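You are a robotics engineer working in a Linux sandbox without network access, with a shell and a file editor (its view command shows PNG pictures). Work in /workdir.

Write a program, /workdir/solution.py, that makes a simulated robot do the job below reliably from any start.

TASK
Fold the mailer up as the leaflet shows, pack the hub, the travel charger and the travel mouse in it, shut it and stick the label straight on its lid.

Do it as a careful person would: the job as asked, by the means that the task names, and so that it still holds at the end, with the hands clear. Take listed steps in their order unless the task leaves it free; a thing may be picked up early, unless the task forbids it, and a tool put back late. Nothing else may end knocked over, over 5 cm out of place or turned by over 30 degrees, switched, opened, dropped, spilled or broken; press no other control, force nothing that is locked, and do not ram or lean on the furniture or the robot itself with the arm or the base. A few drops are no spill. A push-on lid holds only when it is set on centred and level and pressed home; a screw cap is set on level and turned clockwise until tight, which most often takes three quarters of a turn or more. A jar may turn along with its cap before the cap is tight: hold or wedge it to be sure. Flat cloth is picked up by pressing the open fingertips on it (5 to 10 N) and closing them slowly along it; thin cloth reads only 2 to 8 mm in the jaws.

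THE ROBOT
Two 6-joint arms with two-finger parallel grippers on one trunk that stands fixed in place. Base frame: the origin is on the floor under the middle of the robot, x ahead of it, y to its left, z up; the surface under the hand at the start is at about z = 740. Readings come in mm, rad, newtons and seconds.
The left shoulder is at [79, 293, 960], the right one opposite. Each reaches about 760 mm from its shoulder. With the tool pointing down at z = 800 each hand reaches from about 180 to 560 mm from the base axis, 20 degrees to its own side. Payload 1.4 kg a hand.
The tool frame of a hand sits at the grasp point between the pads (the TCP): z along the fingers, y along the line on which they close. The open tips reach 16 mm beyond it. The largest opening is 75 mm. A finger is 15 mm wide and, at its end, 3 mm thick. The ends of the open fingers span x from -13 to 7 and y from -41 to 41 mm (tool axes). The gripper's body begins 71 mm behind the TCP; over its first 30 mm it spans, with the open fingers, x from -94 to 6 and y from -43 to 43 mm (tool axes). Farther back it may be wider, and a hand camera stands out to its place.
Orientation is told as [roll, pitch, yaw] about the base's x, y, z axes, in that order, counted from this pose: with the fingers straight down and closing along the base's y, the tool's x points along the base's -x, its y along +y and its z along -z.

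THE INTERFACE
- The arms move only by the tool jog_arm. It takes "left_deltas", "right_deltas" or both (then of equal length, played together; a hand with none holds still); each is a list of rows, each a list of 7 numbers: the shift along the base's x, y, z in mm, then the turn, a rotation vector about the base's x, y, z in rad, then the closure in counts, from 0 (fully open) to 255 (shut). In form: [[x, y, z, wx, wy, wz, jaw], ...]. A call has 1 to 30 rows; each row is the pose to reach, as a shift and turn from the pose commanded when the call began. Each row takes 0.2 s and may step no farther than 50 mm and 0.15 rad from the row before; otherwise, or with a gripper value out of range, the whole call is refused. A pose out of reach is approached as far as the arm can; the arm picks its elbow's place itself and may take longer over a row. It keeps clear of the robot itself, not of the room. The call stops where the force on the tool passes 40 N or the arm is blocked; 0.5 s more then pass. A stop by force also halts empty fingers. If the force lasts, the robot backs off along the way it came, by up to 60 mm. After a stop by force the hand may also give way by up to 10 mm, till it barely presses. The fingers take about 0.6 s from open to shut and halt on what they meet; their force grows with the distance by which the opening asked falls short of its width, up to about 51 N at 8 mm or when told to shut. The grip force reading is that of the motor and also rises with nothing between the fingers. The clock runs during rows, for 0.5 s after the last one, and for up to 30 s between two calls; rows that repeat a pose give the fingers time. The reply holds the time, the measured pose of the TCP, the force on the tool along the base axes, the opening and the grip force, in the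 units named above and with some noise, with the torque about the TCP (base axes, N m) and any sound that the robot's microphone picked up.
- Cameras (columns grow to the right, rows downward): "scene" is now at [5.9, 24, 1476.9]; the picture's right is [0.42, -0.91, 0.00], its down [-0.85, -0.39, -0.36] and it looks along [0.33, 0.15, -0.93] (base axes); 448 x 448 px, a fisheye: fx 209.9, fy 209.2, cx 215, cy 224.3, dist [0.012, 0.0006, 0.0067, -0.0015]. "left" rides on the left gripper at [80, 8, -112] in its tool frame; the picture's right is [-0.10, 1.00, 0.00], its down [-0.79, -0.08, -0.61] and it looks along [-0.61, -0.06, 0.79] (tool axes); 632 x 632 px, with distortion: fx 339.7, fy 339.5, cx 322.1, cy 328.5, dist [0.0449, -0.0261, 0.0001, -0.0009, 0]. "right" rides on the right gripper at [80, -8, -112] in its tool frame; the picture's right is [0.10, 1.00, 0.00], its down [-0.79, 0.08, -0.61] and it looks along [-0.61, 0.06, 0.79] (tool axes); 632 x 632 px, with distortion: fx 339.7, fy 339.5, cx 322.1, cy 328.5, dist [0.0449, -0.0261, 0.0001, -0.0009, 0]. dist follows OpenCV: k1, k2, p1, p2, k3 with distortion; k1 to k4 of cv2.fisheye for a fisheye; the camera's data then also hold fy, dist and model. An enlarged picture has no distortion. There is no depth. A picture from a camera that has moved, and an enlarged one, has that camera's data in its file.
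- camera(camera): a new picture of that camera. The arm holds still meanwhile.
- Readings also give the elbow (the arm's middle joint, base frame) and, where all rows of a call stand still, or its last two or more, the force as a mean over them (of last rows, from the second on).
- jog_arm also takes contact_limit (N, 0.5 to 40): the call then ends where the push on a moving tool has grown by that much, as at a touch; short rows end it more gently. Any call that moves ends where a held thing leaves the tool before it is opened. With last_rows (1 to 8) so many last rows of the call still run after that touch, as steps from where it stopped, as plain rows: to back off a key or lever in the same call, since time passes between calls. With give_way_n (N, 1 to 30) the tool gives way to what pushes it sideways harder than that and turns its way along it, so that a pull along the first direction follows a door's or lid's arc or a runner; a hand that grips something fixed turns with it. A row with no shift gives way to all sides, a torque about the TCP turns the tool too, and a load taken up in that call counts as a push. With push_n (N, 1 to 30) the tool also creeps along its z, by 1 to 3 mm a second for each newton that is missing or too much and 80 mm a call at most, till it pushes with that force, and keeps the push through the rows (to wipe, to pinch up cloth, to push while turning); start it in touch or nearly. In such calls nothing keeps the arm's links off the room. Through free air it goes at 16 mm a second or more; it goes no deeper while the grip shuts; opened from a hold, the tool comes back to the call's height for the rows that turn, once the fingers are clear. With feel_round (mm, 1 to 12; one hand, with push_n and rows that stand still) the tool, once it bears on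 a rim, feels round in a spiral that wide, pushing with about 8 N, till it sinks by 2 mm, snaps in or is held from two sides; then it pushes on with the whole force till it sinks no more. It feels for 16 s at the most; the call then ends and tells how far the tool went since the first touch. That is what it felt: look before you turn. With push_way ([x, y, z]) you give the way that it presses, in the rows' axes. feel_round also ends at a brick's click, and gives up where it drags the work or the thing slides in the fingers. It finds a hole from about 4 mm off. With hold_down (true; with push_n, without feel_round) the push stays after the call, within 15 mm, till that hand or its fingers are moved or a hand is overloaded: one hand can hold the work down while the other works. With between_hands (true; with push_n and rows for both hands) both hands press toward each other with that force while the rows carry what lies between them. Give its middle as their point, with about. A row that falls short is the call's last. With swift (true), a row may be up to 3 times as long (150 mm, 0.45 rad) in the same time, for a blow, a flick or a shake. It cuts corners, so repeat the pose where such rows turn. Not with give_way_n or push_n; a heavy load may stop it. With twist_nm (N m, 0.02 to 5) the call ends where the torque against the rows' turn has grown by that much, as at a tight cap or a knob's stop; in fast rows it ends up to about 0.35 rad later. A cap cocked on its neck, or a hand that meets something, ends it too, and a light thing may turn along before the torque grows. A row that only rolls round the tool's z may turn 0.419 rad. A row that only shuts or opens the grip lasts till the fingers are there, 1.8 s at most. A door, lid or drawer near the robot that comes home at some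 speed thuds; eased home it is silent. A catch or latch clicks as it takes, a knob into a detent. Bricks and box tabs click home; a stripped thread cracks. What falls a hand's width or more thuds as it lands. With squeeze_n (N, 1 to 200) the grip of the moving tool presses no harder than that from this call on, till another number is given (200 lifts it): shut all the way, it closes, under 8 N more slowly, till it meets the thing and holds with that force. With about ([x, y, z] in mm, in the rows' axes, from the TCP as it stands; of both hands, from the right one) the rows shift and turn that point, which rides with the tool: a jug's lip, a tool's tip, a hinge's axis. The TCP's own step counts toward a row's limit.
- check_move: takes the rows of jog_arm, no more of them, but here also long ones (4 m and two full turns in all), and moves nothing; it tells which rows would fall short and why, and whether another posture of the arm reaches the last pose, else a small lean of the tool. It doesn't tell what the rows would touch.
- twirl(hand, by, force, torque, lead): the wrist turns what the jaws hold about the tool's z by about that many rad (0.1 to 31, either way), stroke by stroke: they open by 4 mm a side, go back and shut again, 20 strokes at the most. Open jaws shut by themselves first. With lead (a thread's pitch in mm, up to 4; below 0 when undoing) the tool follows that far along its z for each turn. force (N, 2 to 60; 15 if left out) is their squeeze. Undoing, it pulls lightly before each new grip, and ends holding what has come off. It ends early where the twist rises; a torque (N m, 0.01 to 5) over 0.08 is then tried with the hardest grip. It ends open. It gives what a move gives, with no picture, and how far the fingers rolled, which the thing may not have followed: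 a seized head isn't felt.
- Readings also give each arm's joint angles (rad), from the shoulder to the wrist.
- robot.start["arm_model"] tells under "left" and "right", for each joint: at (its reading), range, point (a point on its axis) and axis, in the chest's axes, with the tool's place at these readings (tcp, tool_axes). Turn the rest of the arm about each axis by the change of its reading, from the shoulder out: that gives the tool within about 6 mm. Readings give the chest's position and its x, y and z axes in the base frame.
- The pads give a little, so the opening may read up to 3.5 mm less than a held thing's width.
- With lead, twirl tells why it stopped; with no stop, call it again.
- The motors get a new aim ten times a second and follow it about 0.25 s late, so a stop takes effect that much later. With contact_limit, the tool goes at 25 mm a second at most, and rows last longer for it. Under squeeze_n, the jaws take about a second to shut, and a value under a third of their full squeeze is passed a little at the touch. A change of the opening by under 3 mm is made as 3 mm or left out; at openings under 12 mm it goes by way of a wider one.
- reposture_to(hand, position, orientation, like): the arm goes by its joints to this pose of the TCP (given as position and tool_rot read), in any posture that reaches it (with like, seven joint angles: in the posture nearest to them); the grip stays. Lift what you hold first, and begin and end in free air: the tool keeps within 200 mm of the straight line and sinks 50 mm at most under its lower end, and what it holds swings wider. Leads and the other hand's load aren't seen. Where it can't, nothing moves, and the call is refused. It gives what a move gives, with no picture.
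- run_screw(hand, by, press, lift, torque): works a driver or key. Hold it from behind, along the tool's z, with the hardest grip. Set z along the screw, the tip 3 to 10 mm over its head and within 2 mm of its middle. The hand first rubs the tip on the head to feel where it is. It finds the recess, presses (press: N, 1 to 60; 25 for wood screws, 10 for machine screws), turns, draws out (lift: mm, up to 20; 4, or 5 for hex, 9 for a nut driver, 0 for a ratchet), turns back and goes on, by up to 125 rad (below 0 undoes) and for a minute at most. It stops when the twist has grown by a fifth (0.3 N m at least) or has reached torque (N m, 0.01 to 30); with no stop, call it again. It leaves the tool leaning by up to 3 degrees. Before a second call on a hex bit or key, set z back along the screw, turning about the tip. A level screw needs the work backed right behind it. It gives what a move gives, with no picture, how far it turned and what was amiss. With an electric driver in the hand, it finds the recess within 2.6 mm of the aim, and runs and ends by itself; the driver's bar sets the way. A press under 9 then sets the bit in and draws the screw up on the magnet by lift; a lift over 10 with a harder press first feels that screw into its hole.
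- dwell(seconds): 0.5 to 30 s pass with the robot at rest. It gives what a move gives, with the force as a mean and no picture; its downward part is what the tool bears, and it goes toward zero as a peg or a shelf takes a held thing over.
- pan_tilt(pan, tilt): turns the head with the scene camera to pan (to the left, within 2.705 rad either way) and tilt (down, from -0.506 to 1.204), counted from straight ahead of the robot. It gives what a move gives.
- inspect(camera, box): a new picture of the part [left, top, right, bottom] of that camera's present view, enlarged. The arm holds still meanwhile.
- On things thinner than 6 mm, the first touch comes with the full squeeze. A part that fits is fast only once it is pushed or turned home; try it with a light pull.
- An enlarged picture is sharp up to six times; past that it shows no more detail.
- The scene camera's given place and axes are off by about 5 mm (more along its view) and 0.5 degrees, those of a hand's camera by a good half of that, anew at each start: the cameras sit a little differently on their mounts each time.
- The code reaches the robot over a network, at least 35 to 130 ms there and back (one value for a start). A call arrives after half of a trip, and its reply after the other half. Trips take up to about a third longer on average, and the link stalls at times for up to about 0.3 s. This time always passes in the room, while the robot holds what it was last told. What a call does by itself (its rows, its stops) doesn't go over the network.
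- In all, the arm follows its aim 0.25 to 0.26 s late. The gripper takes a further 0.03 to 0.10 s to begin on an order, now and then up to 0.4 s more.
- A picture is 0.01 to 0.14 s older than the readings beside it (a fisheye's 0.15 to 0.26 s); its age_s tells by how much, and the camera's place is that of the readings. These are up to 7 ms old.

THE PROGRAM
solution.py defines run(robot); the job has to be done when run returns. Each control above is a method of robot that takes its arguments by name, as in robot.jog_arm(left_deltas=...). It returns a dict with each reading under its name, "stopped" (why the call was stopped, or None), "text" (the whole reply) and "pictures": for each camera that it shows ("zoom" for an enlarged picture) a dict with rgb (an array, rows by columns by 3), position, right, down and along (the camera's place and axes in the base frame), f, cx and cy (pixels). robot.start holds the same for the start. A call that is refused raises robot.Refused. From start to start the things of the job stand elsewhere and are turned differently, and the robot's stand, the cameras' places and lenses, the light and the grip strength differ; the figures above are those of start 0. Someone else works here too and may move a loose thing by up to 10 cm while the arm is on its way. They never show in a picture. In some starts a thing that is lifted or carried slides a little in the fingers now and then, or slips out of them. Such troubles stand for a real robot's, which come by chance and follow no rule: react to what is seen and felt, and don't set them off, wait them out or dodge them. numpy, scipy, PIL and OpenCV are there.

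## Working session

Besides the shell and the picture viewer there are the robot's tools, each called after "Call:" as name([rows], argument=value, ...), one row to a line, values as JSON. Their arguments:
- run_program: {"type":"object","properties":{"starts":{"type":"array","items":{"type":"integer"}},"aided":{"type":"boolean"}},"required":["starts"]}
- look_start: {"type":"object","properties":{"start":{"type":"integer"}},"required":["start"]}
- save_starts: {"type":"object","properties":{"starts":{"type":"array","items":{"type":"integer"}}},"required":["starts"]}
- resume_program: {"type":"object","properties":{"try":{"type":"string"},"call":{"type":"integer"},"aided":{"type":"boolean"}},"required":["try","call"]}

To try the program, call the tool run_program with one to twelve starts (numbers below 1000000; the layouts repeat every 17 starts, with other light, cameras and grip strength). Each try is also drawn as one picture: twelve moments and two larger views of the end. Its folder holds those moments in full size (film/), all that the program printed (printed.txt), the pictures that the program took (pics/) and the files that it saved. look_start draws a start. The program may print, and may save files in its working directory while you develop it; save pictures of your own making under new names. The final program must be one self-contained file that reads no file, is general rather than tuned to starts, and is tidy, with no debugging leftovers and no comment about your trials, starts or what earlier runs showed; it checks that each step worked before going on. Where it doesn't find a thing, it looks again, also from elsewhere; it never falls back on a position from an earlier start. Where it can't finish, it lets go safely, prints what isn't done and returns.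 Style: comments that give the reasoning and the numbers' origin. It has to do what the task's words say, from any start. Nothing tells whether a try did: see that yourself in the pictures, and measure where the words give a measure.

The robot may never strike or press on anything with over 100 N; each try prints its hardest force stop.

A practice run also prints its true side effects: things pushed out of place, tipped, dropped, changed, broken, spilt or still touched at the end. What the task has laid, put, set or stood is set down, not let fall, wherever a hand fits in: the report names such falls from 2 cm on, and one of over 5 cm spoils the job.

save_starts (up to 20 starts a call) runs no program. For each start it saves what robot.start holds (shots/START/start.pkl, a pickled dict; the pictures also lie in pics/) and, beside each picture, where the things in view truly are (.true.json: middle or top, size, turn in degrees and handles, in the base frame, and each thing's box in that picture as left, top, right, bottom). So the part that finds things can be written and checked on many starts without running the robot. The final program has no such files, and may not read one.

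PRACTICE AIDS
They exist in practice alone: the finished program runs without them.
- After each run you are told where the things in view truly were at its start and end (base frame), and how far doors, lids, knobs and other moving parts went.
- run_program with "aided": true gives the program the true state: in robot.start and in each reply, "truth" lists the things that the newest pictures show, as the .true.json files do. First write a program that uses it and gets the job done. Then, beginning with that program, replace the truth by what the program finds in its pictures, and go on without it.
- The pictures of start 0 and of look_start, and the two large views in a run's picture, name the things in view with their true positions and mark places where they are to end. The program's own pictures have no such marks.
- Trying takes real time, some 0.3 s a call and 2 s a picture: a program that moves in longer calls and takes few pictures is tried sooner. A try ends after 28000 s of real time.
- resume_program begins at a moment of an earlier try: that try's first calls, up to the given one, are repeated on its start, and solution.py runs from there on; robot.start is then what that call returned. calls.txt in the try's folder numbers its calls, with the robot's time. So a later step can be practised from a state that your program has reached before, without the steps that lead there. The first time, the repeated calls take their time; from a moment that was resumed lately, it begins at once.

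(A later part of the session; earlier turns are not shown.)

Call:
run_program(starts=[77,78,79,81,82,83,84,89,90,97])

```text
start 77: the program ran to its end; ended at 1037 s after 601 calls; force stops 0; side effects: none; picture: runs/100_start77/film.png
truly, at the start (base frame, mm): mailer middle [388.0, -196.0, 741.0], turned -109.0 degrees; hub middle [471.0, 413.0, 748.0], turned -112.0 degrees; mailer inside top [392.0, -197.0, 743.0], turned -109.0 degrees; travel charger middle [336.0, -501.0, 751.0], turned -22.0 degrees; travel mouse middle [318.0, 129.0, 752.0], turned 85.0 degrees; label middle [508.0, -458.0, 815.0], turned -121.0 degrees; mailer left front ear middle [350.0, -50.0, 741.0], turned to -0.0 degrees (shut 90.0, open 0.0); mailer left wall top middle [442.0, -41.0, 741.0], turned to 0.0 degrees (shut 90.0, open 0.0); mailer left inner wall middle [452.0, -11.0, 741.0], turned to 0.0 degrees (shut 90.0, open 0.0); mailer left outer wall middle [431.0, -71.0, 741.0], turned to -0.0 degrees (shut 90.0, open 0.0); mailer front wall middle [308.0, -168.0, 741.0], turned to 0.0 degrees (shut 90.0, open 0.0); mailer right front ear middle [268.0, -286.0, 741.0], turned to -0.0 degrees (shut 90.0, open 0.0); mailer right outer wall middle [344.0, -320.0, 741.0], turned to -0.0 degrees (shut 90.0, open 0.0); mailer right wall top middle [334.0, -350.0, 741.0], turned to 0.0 degrees (shut 90.0, open 0.0); mailer right inner wall middle [324.0, -380.0, 741.0], turned to 0.0 degrees (shut 90.0, open 0.0); mailer right back ear middle [426.0, -341.0, 741.0], turned to 0.0 degrees (shut 90.0, open 0.0)
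truly, at the end (base frame, mm): mailer middle [355.0, -2.0, 741.0], turned -90.0 degrees; travel charger middle [336.0, -48.0, 754.0], turned -90.0 degrees; label middle [356.0, -25.0, 801.0], turned -88.0 degrees; orange clip caddy middle [290.0, 300.0, 759.0], turned -84.0 degrees; label feeder middle [526.0, -478.0, 777.0], turned -113.0 degrees; mailer right wall top middle [355.0, -102.0, 799.0], turned to 80.0 degrees (shut 90.0, open 0.0); mailer right front ear middle [323.0, -102.0, 769.0], turned to 89.5 degrees (shut 90.0, open 0.0); mailer left wall top middle [355.0, 98.0, 799.0], turned to 81.7 degrees (shut 90.0, open 0.0); mailer right outer wall middle [355.0, -106.0, 770.0], turned to 89.6 degrees (shut 90.0, open 0.0); mailer right lid wing middle [354.0, -94.0, 778.0], turned to 91.3 degrees (shut 90.0, open 0.0); mailer right inner wall middle [355.0, -98.0, 772.0], turned to 99.1 degrees (shut 90.0, open 0.0); mailer left front ear middle [322.0, 98.0, 769.0], turned to 89.5 degrees (shut 90.0, open 0.0); mailer left outer wall middle [355.0, 101.0, 770.0], turned to 89.6 degrees (shut 90.0, open 0.0); mailer left lid wing middle [354.0, 90.0, 778.0], turned to 91.0 degrees (shut 90.0, open 0.0); mailer left inner wall middle [355.0, 94.0, 771.0], turned to 97.5 degrees (shut 90.0, open 0.0); mailer left back ear middle [386.0, 98.0, 768.0], turned to 89.5 degrees (shut 90.0, open 0.0)
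truly, parts that move: mailer left front ear turns from 90 (shut) to 0 (open) degrees: -0 at the start, -17.4 to 149.7 on the way, 89.5 at the end; mailer left wall top turns from 90 (shut) to 0 (open) degrees: 0 at the start, -0.2 to 98.4 on the way, 81.7 at the end; mailer left inner wall turns from 90 (shut) to 0 (open) degrees: 0 at the start, 0 to 101.3 on the way, 97.5 at the end; mailer left outer wall turns from 90 (shut) to 0 (open) degrees: -0 at the start, -0 to 90.5 on the way, 89.6 at the end; mailer front wall turns from 90 (shut) to 0 (open) degrees: 0 at the start, -0.1 to 151.1 on the way, 89.1 at the end; mailer right front ear turns from 90 (shut) to 0 (open) degrees: -0 at the start, -38.2 to 145.6 on the way, 89.5 at the end; mailer right outer wall turns from 90 (shut) to 0 (open) degrees: -0 at the start, -0 to 90.5 on the way, 89.6 at the end; mailer right wall top turns from 90 (shut) to 0 (open) degrees: 0 at the start, -0.1 to 98.2 on the way, 80 at the end
Trying again, as the side wall's tabs didn't click.
The mailer is folded, packed, shut and labelled.

start 78: the program ran to its end; ended at 908 s after 527 calls; force stops 0; side effects: none; picture: runs/100_start78/film.png
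truly, at the start (base frame, mm): mailer middle [463.0, -139.0, 741.0], turned 34.0 degrees; hub middle [600.0, 290.0, 748.0], turned -77.0 degrees; mailer inside top [461.0, -135.0, 743.0], turned 34.0 degrees; travel charger middle [447.0, -354.0, 751.0], turned 97.0 degrees; travel mouse middle [408.0, 263.0, 752.0], turned 101.0 degrees; label middle [676.0, -366.0, 815.0], turned -73.0 degrees; mailer tuck flap middle [324.0, 67.0, 741.0], turned to -0.0 degrees (shut 90.0, open 0.0); mailer lid middle [369.0, 1.0, 741.0], turned to -0.0 degrees (shut 90.0, open 0.0); mailer right lid wing middle [462.0, 65.0, 741.0], turned to 0.0 degrees (shut 90.0, open 0.0); mailer left back ear middle [313.0, -139.0, 741.0], turned to 0.0 degrees (shut 90.0, open 0.0); mailer left lid wing middle [275.0, -61.0, 741.0], turned to 0.0 degrees (shut 90.0, open 0.0); mailer left outer wall middle [354.0, -213.0, 741.0], turned to -0.0 degrees (shut 90.0, open 0.0); mailer left wall top middle [327.0, -230.0, 741.0], turned to -0.0 degrees (shut 90.0, open 0.0); mailer left inner wall middle [301.0, -248.0, 741.0], turned to 0.0 degrees (shut 90.0, open 0.0); mailer back wall middle [416.0, -68.0, 741.0], turned to -0.0 degrees (shut 90.0, open 0.0); mailer right back ear middle [520.0, 0.0, 741.0], turned to 0.0 degrees (shut 90.0, open 0.0)
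truly, at the end (base frame, mm): mailer middle [365.0, -6.0, 741.0], turned -84.0 degrees; label middle [366.0, -27.0, 801.0], turned -81.0 degrees; orange clip caddy middle [390.0, 350.0, 759.0], turned -84.0 degrees; mailer left wall top middle [354.0, 94.0, 799.0], turned to 80.3 degrees (shut 90.0, open 0.0); mailer right wall top middle [376.0, -106.0, 799.0], turned to 80.4 degrees (shut 90.0, open 0.0); mailer right front ear middle [345.0, -109.0, 769.0], turned to 89.5 degrees (shut 90.0, open 0.0); mailer left front ear middle [323.0, 90.0, 769.0], turned to 89.5 degrees (shut 90.0, open 0.0); mailer left outer wall middle [354.0, 97.0, 770.0], turned to 89.6 degrees (shut 90.0, open 0.0); mailer right outer wall middle [377.0, -109.0, 770.0], turned to 89.6 degrees (shut 90.0, open 0.0); mailer right lid wing middle [374.0, -97.0, 778.0], turned to 91.2 degrees (shut 90.0, open 0.0); mailer left inner wall middle [355.0, 90.0, 772.0], turned to 98.9 degrees (shut 90.0, open 0.0); mailer right inner wall middle [376.0, -102.0, 772.0], turned to 98.8 degrees (shut 90.0, open 0.0); mailer left lid wing middle [355.0, 84.0, 778.0], turned to 94.0 degrees (shut 90.0, open 0.0); mailer left back ear middle [385.0, 97.0, 768.0], turned to 89.5 degrees (shut 90.0, open 0.0)
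truly, parts that move: mailer tuck flap turns from 90 (shut) to 0 (open) degrees: -0 at the start, -0.1 to 112.4 on the way, 91.7 at the end; mailer lid turns from 90 (shut) to 0 (open) degrees: -0 at the start, -23.7 to 88.2 on the way, 87.9 at the end; mailer right lid wing turns from 90 (shut) to 0 (open) degrees: 0 at the start, -0.5 to 154.3 on the way, 91.2 at the end; mailer left back ear turns from 90 (shut) to 0 (open) degrees: 0 at the start, -5 to 144.9 on the way, 89.5 at the end; mailer left lid wing turns from 90 (shut) to 0 (open) degrees: 0 at the start, -3.5 to 158.4 on the way, 94 at the end; mailer left outer wall turns from 90 (shut) to 0 (open) degrees: -0 at the start, -0.1 to 90.4 on the way, 89.6 at the end; mailer left wall top turns from 90 (shut) to 0 (open) degrees: -0 at the start, -0.2 to 99.1 on the way, 80.3 at the end; mailer left inner wall turns from 90 (shut) to 0 (open) degrees: 0 at the start, 0 to 103.9 on the way, 98.9 at the end
The mailer is folded, packed, shut and labelled.

start 79: the program ran to its end; ended at 944 s after 543 calls; force stops 0; side effects: none; picture: runs/100_start79/film.png
truly, at the start (base frame, mm): mailer middle [438.0, -112.0, 741.0], turned -58.0 degrees; hub middle [386.0, 141.0, 748.0], turned 24.0 degrees; mailer inside top [442.0, -109.0, 743.0], turned -58.0 degrees; travel charger middle [312.0, -460.0, 751.0], turned -16.0 degrees; travel mouse middle [544.0, 191.0, 752.0], turned -13.0 degrees; label middle [460.0, -405.0, 815.0], turned -118.0 degrees; mailer right front ear middle [434.0, -262.0, 741.0], turned to -0.0 degrees (shut 90.0, open 0.0); label feeder middle [493.0, -423.0, 777.0], turned -118.0 degrees; mailer front wall middle [367.0, -157.0, 741.0],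 turned to 0.0 degrees (shut 90.0, open 0.0); mailer left inner wall middle [334.0, 54.0, 741.0], turned to 0.0 degrees (shut 90.0, open 0.0); mailer left front ear middle [301.0, -51.0, 741.0], turned to -0.0 degrees (shut 90.0, open 0.0); mailer left wall top middle [351.0, 27.0, 741.0], turned to 0.0 degrees (shut 90.0, open 0.0); mailer right outer wall middle [509.0, -223.0, 741.0], turned to -0.0 degrees (shut 90.0, open 0.0); mailer right wall top middle [526.0, -250.0, 741.0], turned to 0.0 degrees (shut 90.0, open 0.0); mailer left outer wall middle [368.0, 0.0, 741.0], turned to -0.0 degrees (shut 90.0, open 0.0); mailer right inner wall middle [542.0, -277.0, 741.0], turned to 0.0 degrees (shut 90.0, open 0.0)
truly, at the end (base frame, mm): mailer middle [361.0, -6.0, 741.0], turned -89.0 degrees; travel charger middle [345.0, -49.0, 754.0], turned 91.0 degrees; label middle [362.0, -25.0, 801.0], turned -87.0 degrees; orange clip caddy middle [340.0, 300.0, 759.0], turned -84.0 degrees; label feeder middle [482.0, -425.0, 777.0], turned -111.0 degrees; mailer right wall top middle [364.0, -106.0, 799.0], turned to 80.3 degrees (shut 90.0, open 0.0); mailer right front ear middle [332.0, -106.0, 769.0], turned to 89.5 degrees (shut 90.0, open 0.0); mailer right outer wall middle [364.0, -109.0, 770.0], turned to 89.6 degrees (shut 90.0, open 0.0); mailer right lid wing middle [363.0, -97.0, 778.0], turned to 91.1 degrees (shut 90.0, open 0.0); mailer right inner wall middle [364.0, -102.0, 772.0], turned to 98.8 degrees (shut 90.0, open 0.0); mailer left wall top middle [359.0, 95.0, 799.0], turned to 80.8 degrees (shut 90.0, open 0.0); mailer left front ear middle [327.0, 94.0, 769.0], turned to 89.5 degrees (shut 90.0, open 0.0); mailer left outer wall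 middle [359.0, 98.0, 770.0], turned to 89.6 degrees (shut 90.0, open 0.0); mailer left inner wall middle [359.0, 91.0, 772.0], turned to 98.3 degrees (shut 90.0, open 0.0); mailer left lid wing middle [358.0, 86.0, 778.0], turned to 92.2 degrees (shut 90.0, open 0.0)
truly, parts that move: mailer right front ear turns from 90 (shut) to 0 (open) degrees: -0 at the start, -19.9 to 145 on the way, 89.5 at the end; mailer front wall turns from 90 (shut) to 0 (open) degrees: 0 at the start, -0.5 to 152.6 on the way, 89.1 at the end; mailer left inner wall turns from 90 (shut) to 0 (open) degrees: 0 at the start, 0 to 108.9 on the way, 98.3 at the end; mailer left front ear turns from 90 (shut) to 0 (open) degrees: -0 at the start, -43.6 to 149.6 on the way, 89.5 at the end; mailer left wall top turns from 90 (shut) to 0 (open) degrees: 0 at the start, -0.2 to 99.5 on the way, 80.8 at the end; mailer right outer wall turns from 90 (shut) to 0 (open) degrees: -0 at the start, -0 to 90.4 on the way, 89.6 at the end; mailer right wall top turns from 90 (shut) to 0 (open) degrees: 0 at the start, -0.2 to 99.2 on the way, 80.3 at the end; mailer left outer wall turns from 90 (shut) to 0 (open) degrees: -0 at the start, -0 to 90.4 on the way, 89.6 at the end
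The mailer is folded, packed, shut and labelled.

start 81: the program ran to its end; ended at 1192 s after 825 calls; force stops 0; side effects: none; picture: runs/100_start81/film.png
truly, at the start (base frame, mm): mailer middle [428.0, 73.0, 741.0], turned -68.0 degrees; hub middle [637.0, 309.0, 748.0], turned -99.0 degrees; mailer inside top [431.0, 74.0, 743.0], turned -68.0 degrees; travel charger middle [435.0, -226.0, 751.0], turned -64.0 degrees; travel mouse middle [484.0, 335.0, 752.0], turned 107.0 degrees; label middle [588.0, -209.0, 815.0], turned -124.0 degrees; mailer front wall middle [349.0, 41.0, 741.0], turned to 0.0 degrees (shut 90.0, open 0.0); mailer right front ear middle [397.0, -75.0, 741.0], turned to -0.0 degrees (shut 90.0, open 0.0); orange clip caddy middle [340.0, 450.0, 759.0], turned -84.0 degrees; mailer right outer wall middle [477.0, -50.0, 741.0], turned to -0.0 degrees (shut 90.0, open 0.0); mailer left front ear middle [303.0, 157.0, 741.0], turned to -0.0 degrees (shut 90.0, open 0.0); mailer right wall top middle [489.0, -79.0, 741.0], turned to 0.0 degrees (shut 90.0, open 0.0); mailer right inner wall middle [501.0, -108.0, 741.0], turned to 0.0 degrees (shut 90.0, open 0.0); mailer left outer wall middle [378.0, 195.0, 741.0], turned to -0.0 degrees (shut 90.0, open 0.0); mailer right back ear middle [552.0, -12.0, 741.0], turned to 0.0 degrees (shut 90.0, open 0.0); mailer back wall middle [507.0, 105.0, 741.0], turned to -0.0 degrees (shut 90.0, open 0.0)
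truly, at the end (base frame, mm): mailer middle [349.0, 4.0, 741.0], turned -90.0 degrees; hub middle [626.0, 298.0, 748.0], turned -110.0 degrees; mailer inside top [353.0, 4.0, 743.0], turned -90.0 degrees; travel charger middle [508.0, -333.0, 751.0], turned -55.0 degrees; travel mouse middle [493.0, 346.0, 752.0], turned 54.0 degrees; label middle [588.0, -209.0, 815.0], turned -124.0 degrees; orange clip caddy middle [340.0, 450.0, 759.0], turned -84.0 degrees; mailer left lid wing middle [402.0, 116.0, 854.0], turned to -0.7 degrees (shut 90.0, open 0.0); mailer right lid wing middle [402.0, -109.0, 854.0], turned to -1.2 degrees (shut 90.0, open 0.0); mailer left wall top middle [349.0, 104.0, 799.0], turned to 79.9 degrees (shut 90.0, open 0.0); mailer right wall top middle [348.0, -97.0, 799.0], turned to 80.9 degrees (shut 90.0, open 0.0); mailer left inner wall middle [349.0, 100.0, 772.0], turned to 99.3 degrees (shut 90.0, open 0.0); mailer right outer wall middle [348.0, -100.0, 770.0], turned to 89.6 degrees (shut 90.0, open 0.0); mailer right inner wall middle [348.0, -93.0, 772.0], turned to 98.3 degrees (shut 90.0, open 0.0)
truly, parts that move: mailer front wall turns from 90 (shut) to 0 (open) degrees: 0 at the start, -0.7 to 148.3 on the way, 90.1 at the end; mailer right front ear turns from 90 (shut) to 0 (open) degrees: -0 at the start, -12.2 to 157.8 on the way, 89.5 at the end; mailer right outer wall turns from 90 (shut) to 0 (open) degrees: -0 at the start, -0 to 90.5 on the way, 89.6 at the end; mailer left front ear turns from 90 (shut) to 0 (open) degrees: -0 at the start, -27.8 to 144.7 on the way, 89.5 at the end; mailer right wall top turns from 90 (shut) to 0 (open) degrees: 0 at the start, -0.2 to 98.8 on the way, 80.9 at the end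; mailer right inner wall turns from 90 (shut) to 0 (open) degrees: 0 at the start, 0 to 108.8 on the way, 98.3 at the end; mailer left outer wall turns from 90 (shut) to 0 (open) degrees: -0 at the start, -0 to 90.4 on the way, 89.6 at the end; mailer right back ear turns from 90 (shut) to 0 (open) degrees: 0 at the start, -5 to 144.1 on the way, 89.5 at the end
Trying again, as the hub doesn't get into the box.
Trying again, as the hub doesn't get into the box.
Trying again, as the hub doesn't get into the box.
Stopped, as the hub doesn't get into the box. Not done: packing the hub, packing the travel charger, packing the travel mouse, the lid's flaps, shutting the lid, the label.

start 82: the program ran to its end; ended at 1132 s after 652 calls; force stops 0; side effects: none; picture: runs/100_start82/film.png
truly, at the start (base frame, mm): mailer middle [370.0, -189.0, 741.0], turned -98.0 degrees; hub middle [529.0, 223.0, 748.0], turned -122.0 degrees; mailer inside top [373.0, -190.0, 743.0], turned -98.0 degrees; travel charger middle [465.0, -383.0, 751.0], turned 99.0 degrees; travel mouse middle [532.0, 74.0, 752.0], turned -38.0 degrees; label middle [628.0, -420.0, 815.0], turned -96.0 degrees; orange clip caddy middle [290.0, 250.0, 759.0], turned -84.0 degrees; mailer right inner wall middle [343.0, -382.0, 741.0], turned to 0.0 degrees (shut 90.0, open 0.0); mailer right wall top middle [347.0, -351.0, 741.0], turned to 0.0 degrees (shut 90.0, open 0.0); mailer right front ear middle [269.0, -301.0, 741.0], turned to -0.0 degrees (shut 90.0, open 0.0); mailer right outer wall middle [351.0, -320.0, 741.0], turned to -0.0 degrees (shut 90.0, open 0.0); mailer right back ear middle [435.0, -324.0, 741.0], turned to 0.0 degrees (shut 90.0, open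 0.0); grooved post middle [545.0, 700.0, 876.0], turned -90.0 degrees; mailer right lid wing middle [522.0, -324.0, 741.0], turned to 0.0 degrees (shut 90.0, open 0.0)
truly, at the end (base frame, mm): mailer middle [357.0, -20.0, 741.0], turned -85.0 degrees; travel charger middle [343.0, -67.0, 754.0], turned 95.0 degrees; label middle [360.0, -42.0, 801.0], turned -83.0 degrees; orange clip caddy middle [290.0, 250.0, 759.0], turned -84.0 degrees; mailer right wall top middle [366.0, -120.0, 799.0], turned to 80.3 degrees (shut 90.0, open 0.0); mailer right front ear middle [334.0, -123.0, 769.0], turned to 89.5 degrees (shut 90.0, open 0.0); mailer right outer wall middle [366.0, -123.0, 770.0], turned to 89.6 degrees (shut 90.0, open 0.0); mailer right lid wing middle [364.0, -112.0, 778.0], turned to 88.9 degrees (shut 90.0, open 0.0); mailer right inner wall middle [366.0, -116.0, 772.0], turned to 98.9 degrees (shut 90.0, open 0.0); grooved post middle [545.0, 700.0, 876.0], turned -90.0 degrees; mailer left wall top middle [349.0, 80.0, 799.0], turned to 80.4 degrees (shut 90.0, open 0.0); mailer left front ear middle [317.0, 77.0, 769.0], turned to 89.5 degrees (shut 90.0, open 0.0); mailer left outer wall middle [348.0, 83.0, 770.0], turned to 89.6 degrees (shut 90.0, open 0.0); mailer left lid wing middle [348.0, 71.0, 778.0], turned to 90.2 degrees (shut 90.0, open 0.0); mailer left inner wall middle [349.0, 76.0, 772.0], turned to 98.7 degrees (shut 90.0, open 0.0)
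truly, parts that move: mailer right inner wall turns from 90 (shut) to 0 (open) degrees: 0 at the start, 0 to 115.2 on the way, 98.9 at the end; mailer right wall top turns from 90 (shut) to 0 (open) degrees: 0 at the start, -0.1 to 98.9 on the way, 80.3 at the end; mailer right front ear turns from 90 (shut) to 0 (open) degrees: -0 at the start, -37.5 to 147.6 on the way, 89.5 at the end; mailer right outer wall turns from 90 (shut) to 0 (open) degrees: -0 at the start, -0.1 to 90.4 on the way, 89.6 at the end; mailer right back ear turns from 90 (shut) to 0 (open) degrees: 0 at the start, -1 to 143.2 on the way, 89.5 at the end; mailer right lid wing turns from 90 (shut) to 0 (open) degrees: 0 at the start, -0.4 to 150.9 on the way, 88.9 at the end; mailer front wall turns from 90 (shut) to 0 (open) degrees: 0 at the start, -0.6 to 150.9 on the way, 89.1 at the end; mailer back wall turns from 90 (shut) to 0 (open) degrees: -0 at the start, -0.5 to 91.4 on the way, 91.3 at the end
The mailer is folded, packed, shut and labelled.

start 83: the program ran to its end; ended at 1017 s after 624 calls; force stops 0; side effects: none; picture: runs/100_start83/film.png
truly, at the start (base frame, mm): mailer middle [440.0, -98.0, 741.0], turned 162.0 degrees; hub middle [528.0, 287.0, 748.0], turned 153.0 degrees; mailer inside top [439.0, -102.0, 743.0], turned 162.0 degrees; travel charger middle [486.0, -411.0, 751.0], turned 11.0 degrees; travel mouse middle [326.0, 215.0, 752.0], turned -22.0 degrees; label middle [600.0, -354.0, 815.0], turned -86.0 degrees; mailer back wall middle [414.0, -180.0, 741.0], turned to -0.0 degrees (shut 90.0, open 0.0); mailer right back ear middle [296.0, -140.0, 741.0], turned to 0.0 degrees (shut 90.0, open 0.0); mailer right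 lid wing middle [281.0, -225.0, 741.0], turned to 0.0 degrees (shut 90.0, open 0.0); mailer right front ear middle [347.0, 20.0, 741.0], turned to -0.0 degrees (shut 90.0, open 0.0); mailer lid middle [388.0, -259.0, 741.0], turned to -0.0 degrees (shut 90.0, open 0.0); mailer right outer wall middle [315.0, -58.0, 741.0], turned to -0.0 degrees (shut 90.0, open 0.0); mailer right wall top middle [284.0, -48.0, 741.0], turned to 0.0 degrees (shut 90.0, open 0.0); mailer right inner wall middle [255.0, -38.0, 741.0], turned to 0.0 degrees (shut 90.0, open 0.0); mailer tuck flap middle [364.0, -335.0, 741.0], turned to -0.0 degrees (shut 90.0, open 0.0); mailer left lid wing middle [496.0, -294.0, 741.0], turned to 0.0 degrees (shut 90.0, open 0.0)
truly, at the end (base frame, mm): mailer middle [353.0, -28.0, 741.0], turned -84.0 degrees; travel charger middle [339.0, -77.0, 754.0], turned 96.0 degrees; label middle [356.0, -47.0, 801.0], turned -82.0 degrees; orange clip caddy middle [290.0, 350.0, 759.0], turned -84.0 degrees; mailer right wall top middle [362.0, -128.0, 799.0], turned to 82.3 degrees (shut 90.0, open 0.0); mailer right front ear middle [330.0, -131.0, 769.0], turned to 89.5 degrees (shut 90.0, open 0.0); mailer right outer wall middle [363.0, -132.0, 770.0], turned to 89.6 degrees (shut 90.0, open 0.0); mailer right lid wing middle [360.0, -119.0, 778.0], turned to 91.9 degrees (shut 90.0, open 0.0); mailer right inner wall middle [362.0, -124.0, 771.0], turned to 96.9 degrees (shut 90.0, open 0.0); mailer left wall top middle [343.0, 71.0, 799.0], turned to 80.2 degrees (shut 90.0, open 0.0); mailer left outer wall middle [343.0, 75.0, 770.0], turned to 89.6 degrees (shut 90.0, open 0.0); mailer left front ear middle [311.0, 68.0, 769.0], turned to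 89.5 degrees (shut 90.0, open 0.0); mailer left inner wall middle [343.0, 67.0, 772.0], turned to 99.0 degrees (shut 90.0, open 0.0); mailer left lid wing middle [343.0, 62.0, 778.0], turned to 92.0 degrees (shut 90.0, open 0.0)
truly, parts that move: mailer back wall turns from 90 (shut) to 0 (open) degrees: -0 at the start, -0.5 to 91.3 on the way, 91.3 at the end; mailer right back ear turns from 90 (shut) to 0 (open) degrees: 0 at the start, -1 to 141.3 on the way, 89.5 at the end; mailer right lid wing turns from 90 (shut) to 0 (open) degrees: 0 at the start, -3.3 to 155.6 on the way, 91.9 at the end; mailer right front ear turns from 90 (shut) to 0 (open) degrees: -0 at the start, -54.6 to 151.1 on the way, 89.5 at the end; mailer lid turns from 90 (shut) to 0 (open) degrees: -0 at the start, -23.7 to 87.9 on the way, 87.9 at the end; mailer right outer wall turns from 90 (shut) to 0 (open) degrees: -0 at the start, -0.1 to 90.5 on the way, 89.6 at the end; mailer right wall top turns from 90 (shut) to 0 (open) degrees: 0 at the start, -0.1 to 98.2 on the way, 82.3 at the end; mailer right inner wall turns from 90 (shut) to 0 (open) degrees: 0 at the start, 0 to 100.5 on the way, 96.9 at the end
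The mailer is folded, packed, shut and labelled.

start 84: the program ran to its end; ended at 881 s after 489 calls; force stops 0; side effects: none; picture: runs/100_start84/film.png
truly, at the start (base frame, mm): mailer middle [478.0, -76.0, 741.0], turned -122.0 degrees; hub middle [546.0, 299.0, 748.0], turned -76.0 degrees; mailer inside top [482.0, -78.0, 743.0], turned -122.0 degrees; travel charger middle [448.0, -389.0, 751.0], turned 128.0 degrees; travel mouse middle [392.0, 235.0, 752.0], turned 4.0 degrees; label middle [644.0, -365.0, 815.0], turned -122.0 degrees; mailer front wall middle [406.0, -31.0, 741.0], turned to 0.0 degrees (shut 90.0, open 0.0); mailer right front ear middle [341.0, -138.0, 741.0], turned to -0.0 degrees (shut 90.0, open 0.0); mailer left front ear middle [473.0, 74.0, 741.0], turned to -0.0 degrees (shut 90.0, open 0.0); mailer right outer wall middle [408.0, -188.0, 741.0], turned to -0.0 degrees (shut 90.0, open 0.0); mailer left outer wall middle [548.0, 36.0, 741.0], turned to -0.0 degrees (shut 90.0, open 0.0); mailer right wall top middle [392.0, -215.0, 741.0], turned to 0.0 degrees (shut 90.0, open 0.0); mailer left wall top middle [565.0, 63.0, 741.0], turned to 0.0 degrees (shut 90.0, open 0.0); mailer right inner wall middle [375.0, -242.0, 741.0], turned to 0.0 degrees (shut 90.0, open 0.0); orange clip caddy middle [390.0, 350.0, 759.0], turned -84.0 degrees; mailer left inner wall middle [582.0, 90.0, 741.0], turned to 0.0 degrees (shut 90.0, open 0.0)
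truly, at the end (base frame, mm): mailer middle [347.0, -13.0, 741.0], turned -88.0 degrees; travel charger middle [330.0, -58.0, 754.0], turned 92.0 degrees; label middle [345.0, -37.0, 801.0], turned -87.0 degrees; orange clip caddy middle [390.0, 350.0, 759.0], turned -84.0 degrees; mailer right wall top middle [350.0, -113.0, 799.0], turned to 80.6 degrees (shut 90.0, open 0.0); mailer right front ear middle [318.0, -114.0, 769.0], turned to 89.5 degrees (shut 90.0, open 0.0); mailer right outer wall middle [350.0, -116.0, 770.0], turned to 89.6 degrees (shut 90.0, open 0.0); mailer right lid wing middle [349.0, -105.0, 778.0], turned to 88.9 degrees (shut 90.0, open 0.0); mailer right inner wall middle [350.0, -109.0, 772.0], turned to 98.6 degrees (shut 90.0, open 0.0); mailer left wall top middle [343.0, 87.0, 799.0], turned to 81.0 degrees (shut 90.0, open 0.0); mailer left front ear middle [311.0, 86.0, 769.0], turned to 89.5 degrees (shut 90.0, open 0.0); mailer left outer wall middle [343.0, 91.0, 770.0], turned to 89.6 degrees (shut 90.0, open 0.0); mailer left lid wing middle [343.0, 79.0, 778.0], turned to 88.8 degrees (shut 90.0, open 0.0); mailer left inner wall middle [344.0, 83.0, 772.0], turned to 98.2 degrees (shut 90.0, open 0.0); mailer left back ear middle [374.0, 88.0, 768.0], turned to 89.5 degrees (shut 90.0, open 0.0)
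truly, parts that move: mailer front wall turns from 90 (shut) to 0 (open) degrees: 0 at the start, -0.1 to 148.4 on the way, 89.1 at the end; mailer right front ear turns from 90 (shut) to 0 (open) degrees: -0 at the start, -27.8 to 147.7 on the way, 89.5 at the end; mailer left front ear turns from 90 (shut) to 0 (open) degrees: -0 at the start, -12.5 to 157.4 on the way, 89.5 at the end; mailer right outer wall turns from 90 (shut) to 0 (open) degrees: -0 at the start, -0 to 90.5 on the way, 89.6 at the end; mailer left outer wall turns from 90 (shut) to 0 (open) degrees: -0 at the start, -0 to 90.4 on the way, 89.6 at the end; mailer right wall top turns from 90 (shut) to 0 (open) degrees: 0 at the start, -0.1 to 98 on the way, 80.6 at the end; mailer left wall top turns from 90 (shut) to 0 (open) degrees: 0 at the start, -0.2 to 98.8 on the way, 81 at the end; mailer right inner wall turns from 90 (shut) to 0 (open) degrees: 0 at the start, 0 to 111.2 on the way, 98.6 at the end
The mailer is folded, packed, shut and labelled.

start 89: the program ran to its end; ended at 957 s after 521 calls; force stops 0; side effects: none; picture: runs/100_start89/film.png
truly, at the start (base frame, mm): mailer middle [394.0, -4.0, 741.0], turned -104.0 degrees; hub middle [432.0, 314.0, 748.0], turned 101.0 degrees; mailer inside top [397.0, -5.0, 743.0], turned -104.0 degrees; travel charger middle [374.0, -386.0, 751.0], turned -171.0 degrees; travel mouse middle [529.0, 340.0, 752.0], turned -67.0 degrees; label middle [494.0, -256.0, 815.0], turned -119.0 degrees; mailer right front ear middle [282.0, -105.0, 741.0], turned to -0.0 degrees (shut 90.0, open 0.0); mailer right outer wall middle [361.0, -132.0, 741.0], turned to -0.0 degrees (shut 90.0, open 0.0); mailer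 right wall top middle [354.0, -163.0, 741.0], turned to 0.0 degrees (shut 90.0, open 0.0); mailer right inner wall middle [346.0, -194.0, 741.0], turned to 0.0 degrees (shut 90.0, open 0.0); mailer front wall middle [311.0, 16.0, 741.0], turned to 0.0 degrees (shut 90.0, open 0.0); mailer right back ear middle [444.0, -146.0, 741.0], turned to 0.0 degrees (shut 90.0, open 0.0); orange clip caddy middle [340.0, 400.0, 759.0], turned -84.0 degrees; mailer back wall middle [476.0, -25.0, 741.0], turned to -0.0 degrees (shut 90.0, open 0.0); mailer right lid wing middle [531.0, -155.0, 741.0], turned to 0.0 degrees (shut 90.0, open 0.0); label feeder middle [526.0, -274.0, 777.0], turned -119.0 degrees
truly, at the end (base frame, mm): mailer middle [364.0, -4.0, 741.0], turned -89.0 degrees; label middle [366.0, -24.0, 801.0], turned -88.0 degrees; orange clip caddy middle [340.0, 400.0, 759.0], turned -84.0 degrees; label feeder middle [520.0, -281.0, 777.0], turned -111.0 degrees; mailer right wall top middle [366.0, -104.0, 799.0], turned to 80.1 degrees (shut 90.0, open 0.0); mailer left wall top middle [362.0, 97.0, 799.0], turned to 81.6 degrees (shut 90.0, open 0.0); mailer right front ear middle [334.0, -104.0, 769.0], turned to 89.5 degrees (shut 90.0, open 0.0); mailer right outer wall middle [366.0, -107.0, 770.0], turned to 89.6 degrees (shut 90.0, open 0.0); mailer left front ear middle [330.0, 96.0, 769.0], turned to 89.5 degrees (shut 90.0, open 0.0); mailer right lid wing middle [365.0, -96.0, 778.0], turned to 89.4 degrees (shut 90.0, open 0.0); mailer right inner wall middle [366.0, -100.0, 772.0], turned to 99.1 degrees (shut 90.0, open 0.0); mailer left outer wall middle [362.0, 100.0, 770.0], turned to 89.6 degrees (shut 90.0, open 0.0); mailer left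 inner wall middle [362.0, 93.0, 771.0], turned to 97.6 degrees (shut 90.0, open 0.0); mailer left lid wing middle [361.0, 88.0, 778.0], turned to 92.1 degrees (shut 90.0, open 0.0); mailer left back ear middle [393.0, 97.0, 768.0], turned to 89.5 degrees (shut 90.0, open 0.0)
truly, parts that move: mailer right front ear turns from 90 (shut) to 0 (open) degrees: -0 at the start, -18.8 to 145.1 on the way, 89.5 at the end; mailer right outer wall turns from 90 (shut) to 0 (open) degrees: -0 at the start, -0 to 90.4 on the way, 89.6 at the end; mailer right wall top turns from 90 (shut) to 0 (open) degrees: 0 at the start, -0.2 to 97.9 on the way, 80.1 at the end; mailer right inner wall turns from 90 (shut) to 0 (open) degrees: 0 at the start, 0 to 111.1 on the way, 99.1 at the end; mailer front wall turns from 90 (shut) to 0 (open) degrees: 0 at the start, -0.2 to 151.9 on the way, 89.1 at the end; mailer right back ear turns from 90 (shut) to 0 (open) degrees: 0 at the start, -5.1 to 144 on the way, 89.5 at the end; mailer back wall turns from 90 (shut) to 0 (open) degrees: -0 at the start, -1.3 to 91.4 on the way, 91.3 at the end; mailer right lid wing turns from 90 (shut) to 0 (open) degrees: 0 at the start, -2.2 to 151.1 on the way, 89.4 at the end
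The mailer is folded, packed, shut and labelled.

start 90: the program ran to its end; ended at 1016 s after 584 calls; force stops 0; side effects: none; picture: runs/100_start90/film.png
truly, at the start (base frame, mm): mailer middle [480.0, 81.0, 741.0], turned 146.0 degrees; hub middle [422.0, 401.0, 748.0], turned 172.0 degrees; mailer inside top [477.0, 77.0, 743.0], turned 146.0 degrees; travel charger middle [316.0, -321.0, 751.0], turned -165.0 degrees; travel mouse middle [503.0, 289.0, 752.0], turned 77.0 degrees; label middle [515.0, -237.0, 815.0], turned -97.0 degrees; mailer right inner wall middle [317.0, 189.0, 741.0], turned to 0.0 degrees (shut 90.0, open 0.0); mailer tuck flap middle [342.0, -126.0, 741.0], turned to -0.0 degrees (shut 90.0, open 0.0); mailer right wall top middle [343.0, 172.0, 741.0], turned to 0.0 degrees (shut 90.0, open 0.0); mailer right outer wall middle [370.0, 154.0, 741.0], turned to -0.0 degrees (shut 90.0, open 0.0); mailer right front ear middle [422.0, 220.0, 741.0], turned to -0.0 degrees (shut 90.0, open 0.0); mailer lid middle [386.0, -60.0, 741.0], turned to -0.0 degrees (shut 90.0, open 0.0); mailer right lid wing middle [292.0, 2.0, 741.0], turned to 0.0 degrees (shut 90.0, open 0.0); mailer right back ear middle [329.0, 80.0, 741.0], turned to 0.0 degrees (shut 90.0, open 0.0); mailer left lid wing middle [480.0, -123.0, 741.0], turned to 0.0 degrees (shut 90.0, open 0.0); orange clip caddy middle [290.0, 400.0, 759.0], turned -84.0 degrees
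truly, at the end (base frame, mm): mailer middle [358.0, -10.0, 741.0], turned -90.0 degrees; label middle [360.0, -32.0, 801.0], turned -88.0 degrees; orange clip caddy middle [290.0, 400.0, 759.0], turned -84.0 degrees; mailer right wall top middle [359.0, -111.0, 799.0], turned to 80.4 degrees (shut 90.0, open 0.0); mailer right front ear middle [327.0, -111.0, 769.0], turned to 89.5 degrees (shut 90.0, open 0.0); mailer left wall top middle [358.0, 90.0, 799.0], turned to 80.6 degrees (shut 90.0, open 0.0); mailer right outer wall middle [359.0, -114.0, 770.0], turned to 89.6 degrees (shut 90.0, open 0.0); mailer right lid wing middle [358.0, -102.0, 778.0], turned to 90.2 degrees (shut 90.0, open 0.0); mailer right inner wall middle [359.0, -107.0, 772.0], turned to 98.8 degrees (shut 90.0, open 0.0); label feeder middle [540.0, -248.0, 777.0], turned -88.0 degrees; mailer left front ear middle [326.0, 90.0, 769.0], turned to 89.5 degrees (shut 90.0, open 0.0); mailer left outer wall middle [358.0, 93.0, 770.0], turned to 89.6 degrees (shut 90.0, open 0.0); mailer left inner wall middle [358.0, 86.0, 772.0], turned to 98.6 degrees (shut 90.0, open 0.0); mailer left lid wing middle [357.0, 80.0, 778.0], turned to 93.0 degrees (shut 90.0, open 0.0); mailer left back ear middle [389.0, 90.0, 768.0], turned to 89.5 degrees (shut 90.0, open 0.0)
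truly, parts that move: mailer right inner wall turns from 90 (shut) to 0 (open) degrees: 0 at the start, 0 to 110.5 on the way, 98.8 at the end; mailer tuck flap turns from 90 (shut) to 0 (open) degrees: -0 at the start, -0.4 to 112.9 on the way, 91.7 at the end; mailer right wall top turns from 90 (shut) to 0 (open) degrees: 0 at the start, -0.1 to 99 on the way, 80.4 at the end; mailer right outer wall turns from 90 (shut) to 0 (open) degrees: -0 at the start, -0 to 90.4 on the way, 89.6 at the end; mailer right front ear turns from 90 (shut) to 0 (open) degrees: -0 at the start, -29.9 to 145.5 on the way, 89.5 at the end; mailer lid turns from 90 (shut) to 0 (open) degrees: -0 at the start, -24.6 to 88.2 on the way, 87.9 at the end; mailer right lid wing turns from 90 (shut) to 0 (open) degrees: 0 at the start, -1.7 to 151.7 on the way, 90.2 at the end; mailer right back ear turns from 90 (shut) to 0 (open) degrees: 0 at the start, -1 to 144.4 on the way, 89.5 at the end
The mailer is folded, packed, shut and labelled.

start 97: the program ran to its end; ended at 1067 s after 652 calls; force stops 0; side effects: none; picture: runs/100_start97/film.png
truly, at the start (base frame, mm): mailer middle [415.0, -124.0, 741.0], turned -105.0 degrees; hub middle [381.0, 288.0, 748.0], turned -59.0 degrees; mailer inside top [419.0, -125.0, 743.0], turned -105.0 degrees; travel charger middle [250.0, -357.0, 751.0], turned 58.0 degrees; travel mouse middle [288.0, 62.0, 752.0], turned 178.0 degrees; label middle [432.0, -462.0, 815.0], turned -102.0 degrees; mailer right front ear middle [303.0, -224.0, 741.0], turned to -0.0 degrees (shut 90.0, open 0.0); mailer right inner wall middle [365.0, -313.0, 741.0], turned to 0.0 degrees (shut 90.0, open 0.0); mailer right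 wall top middle [373.0, -283.0, 741.0], turned to 0.0 degrees (shut 90.0, open 0.0); mailer right outer wall middle [382.0, -252.0, 741.0], turned to -0.0 degrees (shut 90.0, open 0.0); mailer left front ear middle [366.0, 18.0, 741.0], turned to -0.0 degrees (shut 90.0, open 0.0); mailer right back ear middle [464.0, -267.0, 741.0], turned to 0.0 degrees (shut 90.0, open 0.0); mailer front wall middle [333.0, -103.0, 741.0], turned to 0.0 degrees (shut 90.0, open 0.0); mailer left outer wall middle [449.0, 3.0, 741.0], turned to -0.0 degrees (shut 90.0, open 0.0); mailer left wall top middle [457.0, 34.0, 741.0], turned to 0.0 degrees (shut 90.0, open 0.0); mailer left inner wall middle [465.0, 64.0, 741.0], turned to 0.0 degrees (shut 90.0, open 0.0)
truly, at the end (base frame, mm): mailer middle [357.0, 10.0, 741.0], turned -91.0 degrees; label middle [358.0, -12.0, 801.0], turned -89.0 degrees; orange clip caddy middle [240.0, 300.0, 759.0], turned -84.0 degrees; label feeder middle [468.0, -469.0, 777.0], turned -101.0 degrees; mailer left wall top middle [358.0, 110.0, 799.0], turned to 81.2 degrees (shut 90.0, open 0.0); mailer left front ear middle [326.0, 110.0, 769.0], turned to 89.5 degrees (shut 90.0, open 0.0); mailer left outer wall middle [358.0, 113.0, 770.0], turned to 89.6 degrees (shut 90.0, open 0.0); mailer left lid wing middle [357.0, 102.0, 778.0], turned to 90.4 degrees (shut 90.0, open 0.0); mailer left inner wall middle [358.0, 106.0, 772.0], turned to 98.0 degrees (shut 90.0, open 0.0); mailer right wall top middle [357.0, -90.0, 799.0], turned to 80.2 degrees (shut 90.0, open 0.0); mailer left back ear middle [389.0, 110.0, 768.0], turned to 89.5 degrees (shut 90.0, open 0.0); mailer right front ear middle [324.0, -90.0, 769.0], turned to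 89.5 degrees (shut 90.0, open 0.0); mailer right outer wall middle [357.0, -94.0, 770.0], turned to 89.6 degrees (shut 90.0, open 0.0); mailer right lid wing middle [356.0, -82.0, 778.0], turned to 90.1 degrees (shut 90.0, open 0.0); mailer right inner wall middle [357.0, -87.0, 772.0], turned to 99.0 degrees (shut 90.0, open 0.0)
truly, parts that move: mailer right front ear turns from 90 (shut) to 0 (open) degrees: -0 at the start, -18 to 147.2 on the way, 89.5 at the end; mailer right inner wall turns from 90 (shut) to 0 (open) degrees: 0 at the start, 0 to 112.3 on the way, 99 at the end; mailer right wall top turns from 90 (shut) to 0 (open) degrees: 0 at the start, -0.2 to 98.4 on the way, 80.2 at the end; mailer right outer wall turns from 90 (shut) to 0 (open) degrees: -0 at the start, -0 to 90.5 on the way, 89.6 at the end; mailer left front ear turns from 90 (shut) to 0 (open) degrees: -0 at the start, -6.1 to 150.1 on the way, 89.5 at the end; mailer right back ear turns from 90 (shut) to 0 (open) degrees: 0 at the start, -1 to 141.8 on the way, 89.5 at the end; mailer front wall turns from 90 (shut) to 0 (open) degrees: 0 at the start, -5.9 to 144.5 on the way, 89.1 at the end; mailer left outer wall turns from 90 (shut) to 0 (open) degrees: -0 at the start, -0 to 90.5 on the way, 89.6 at the end
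The mailer is folded, packed, shut and labelled.
```

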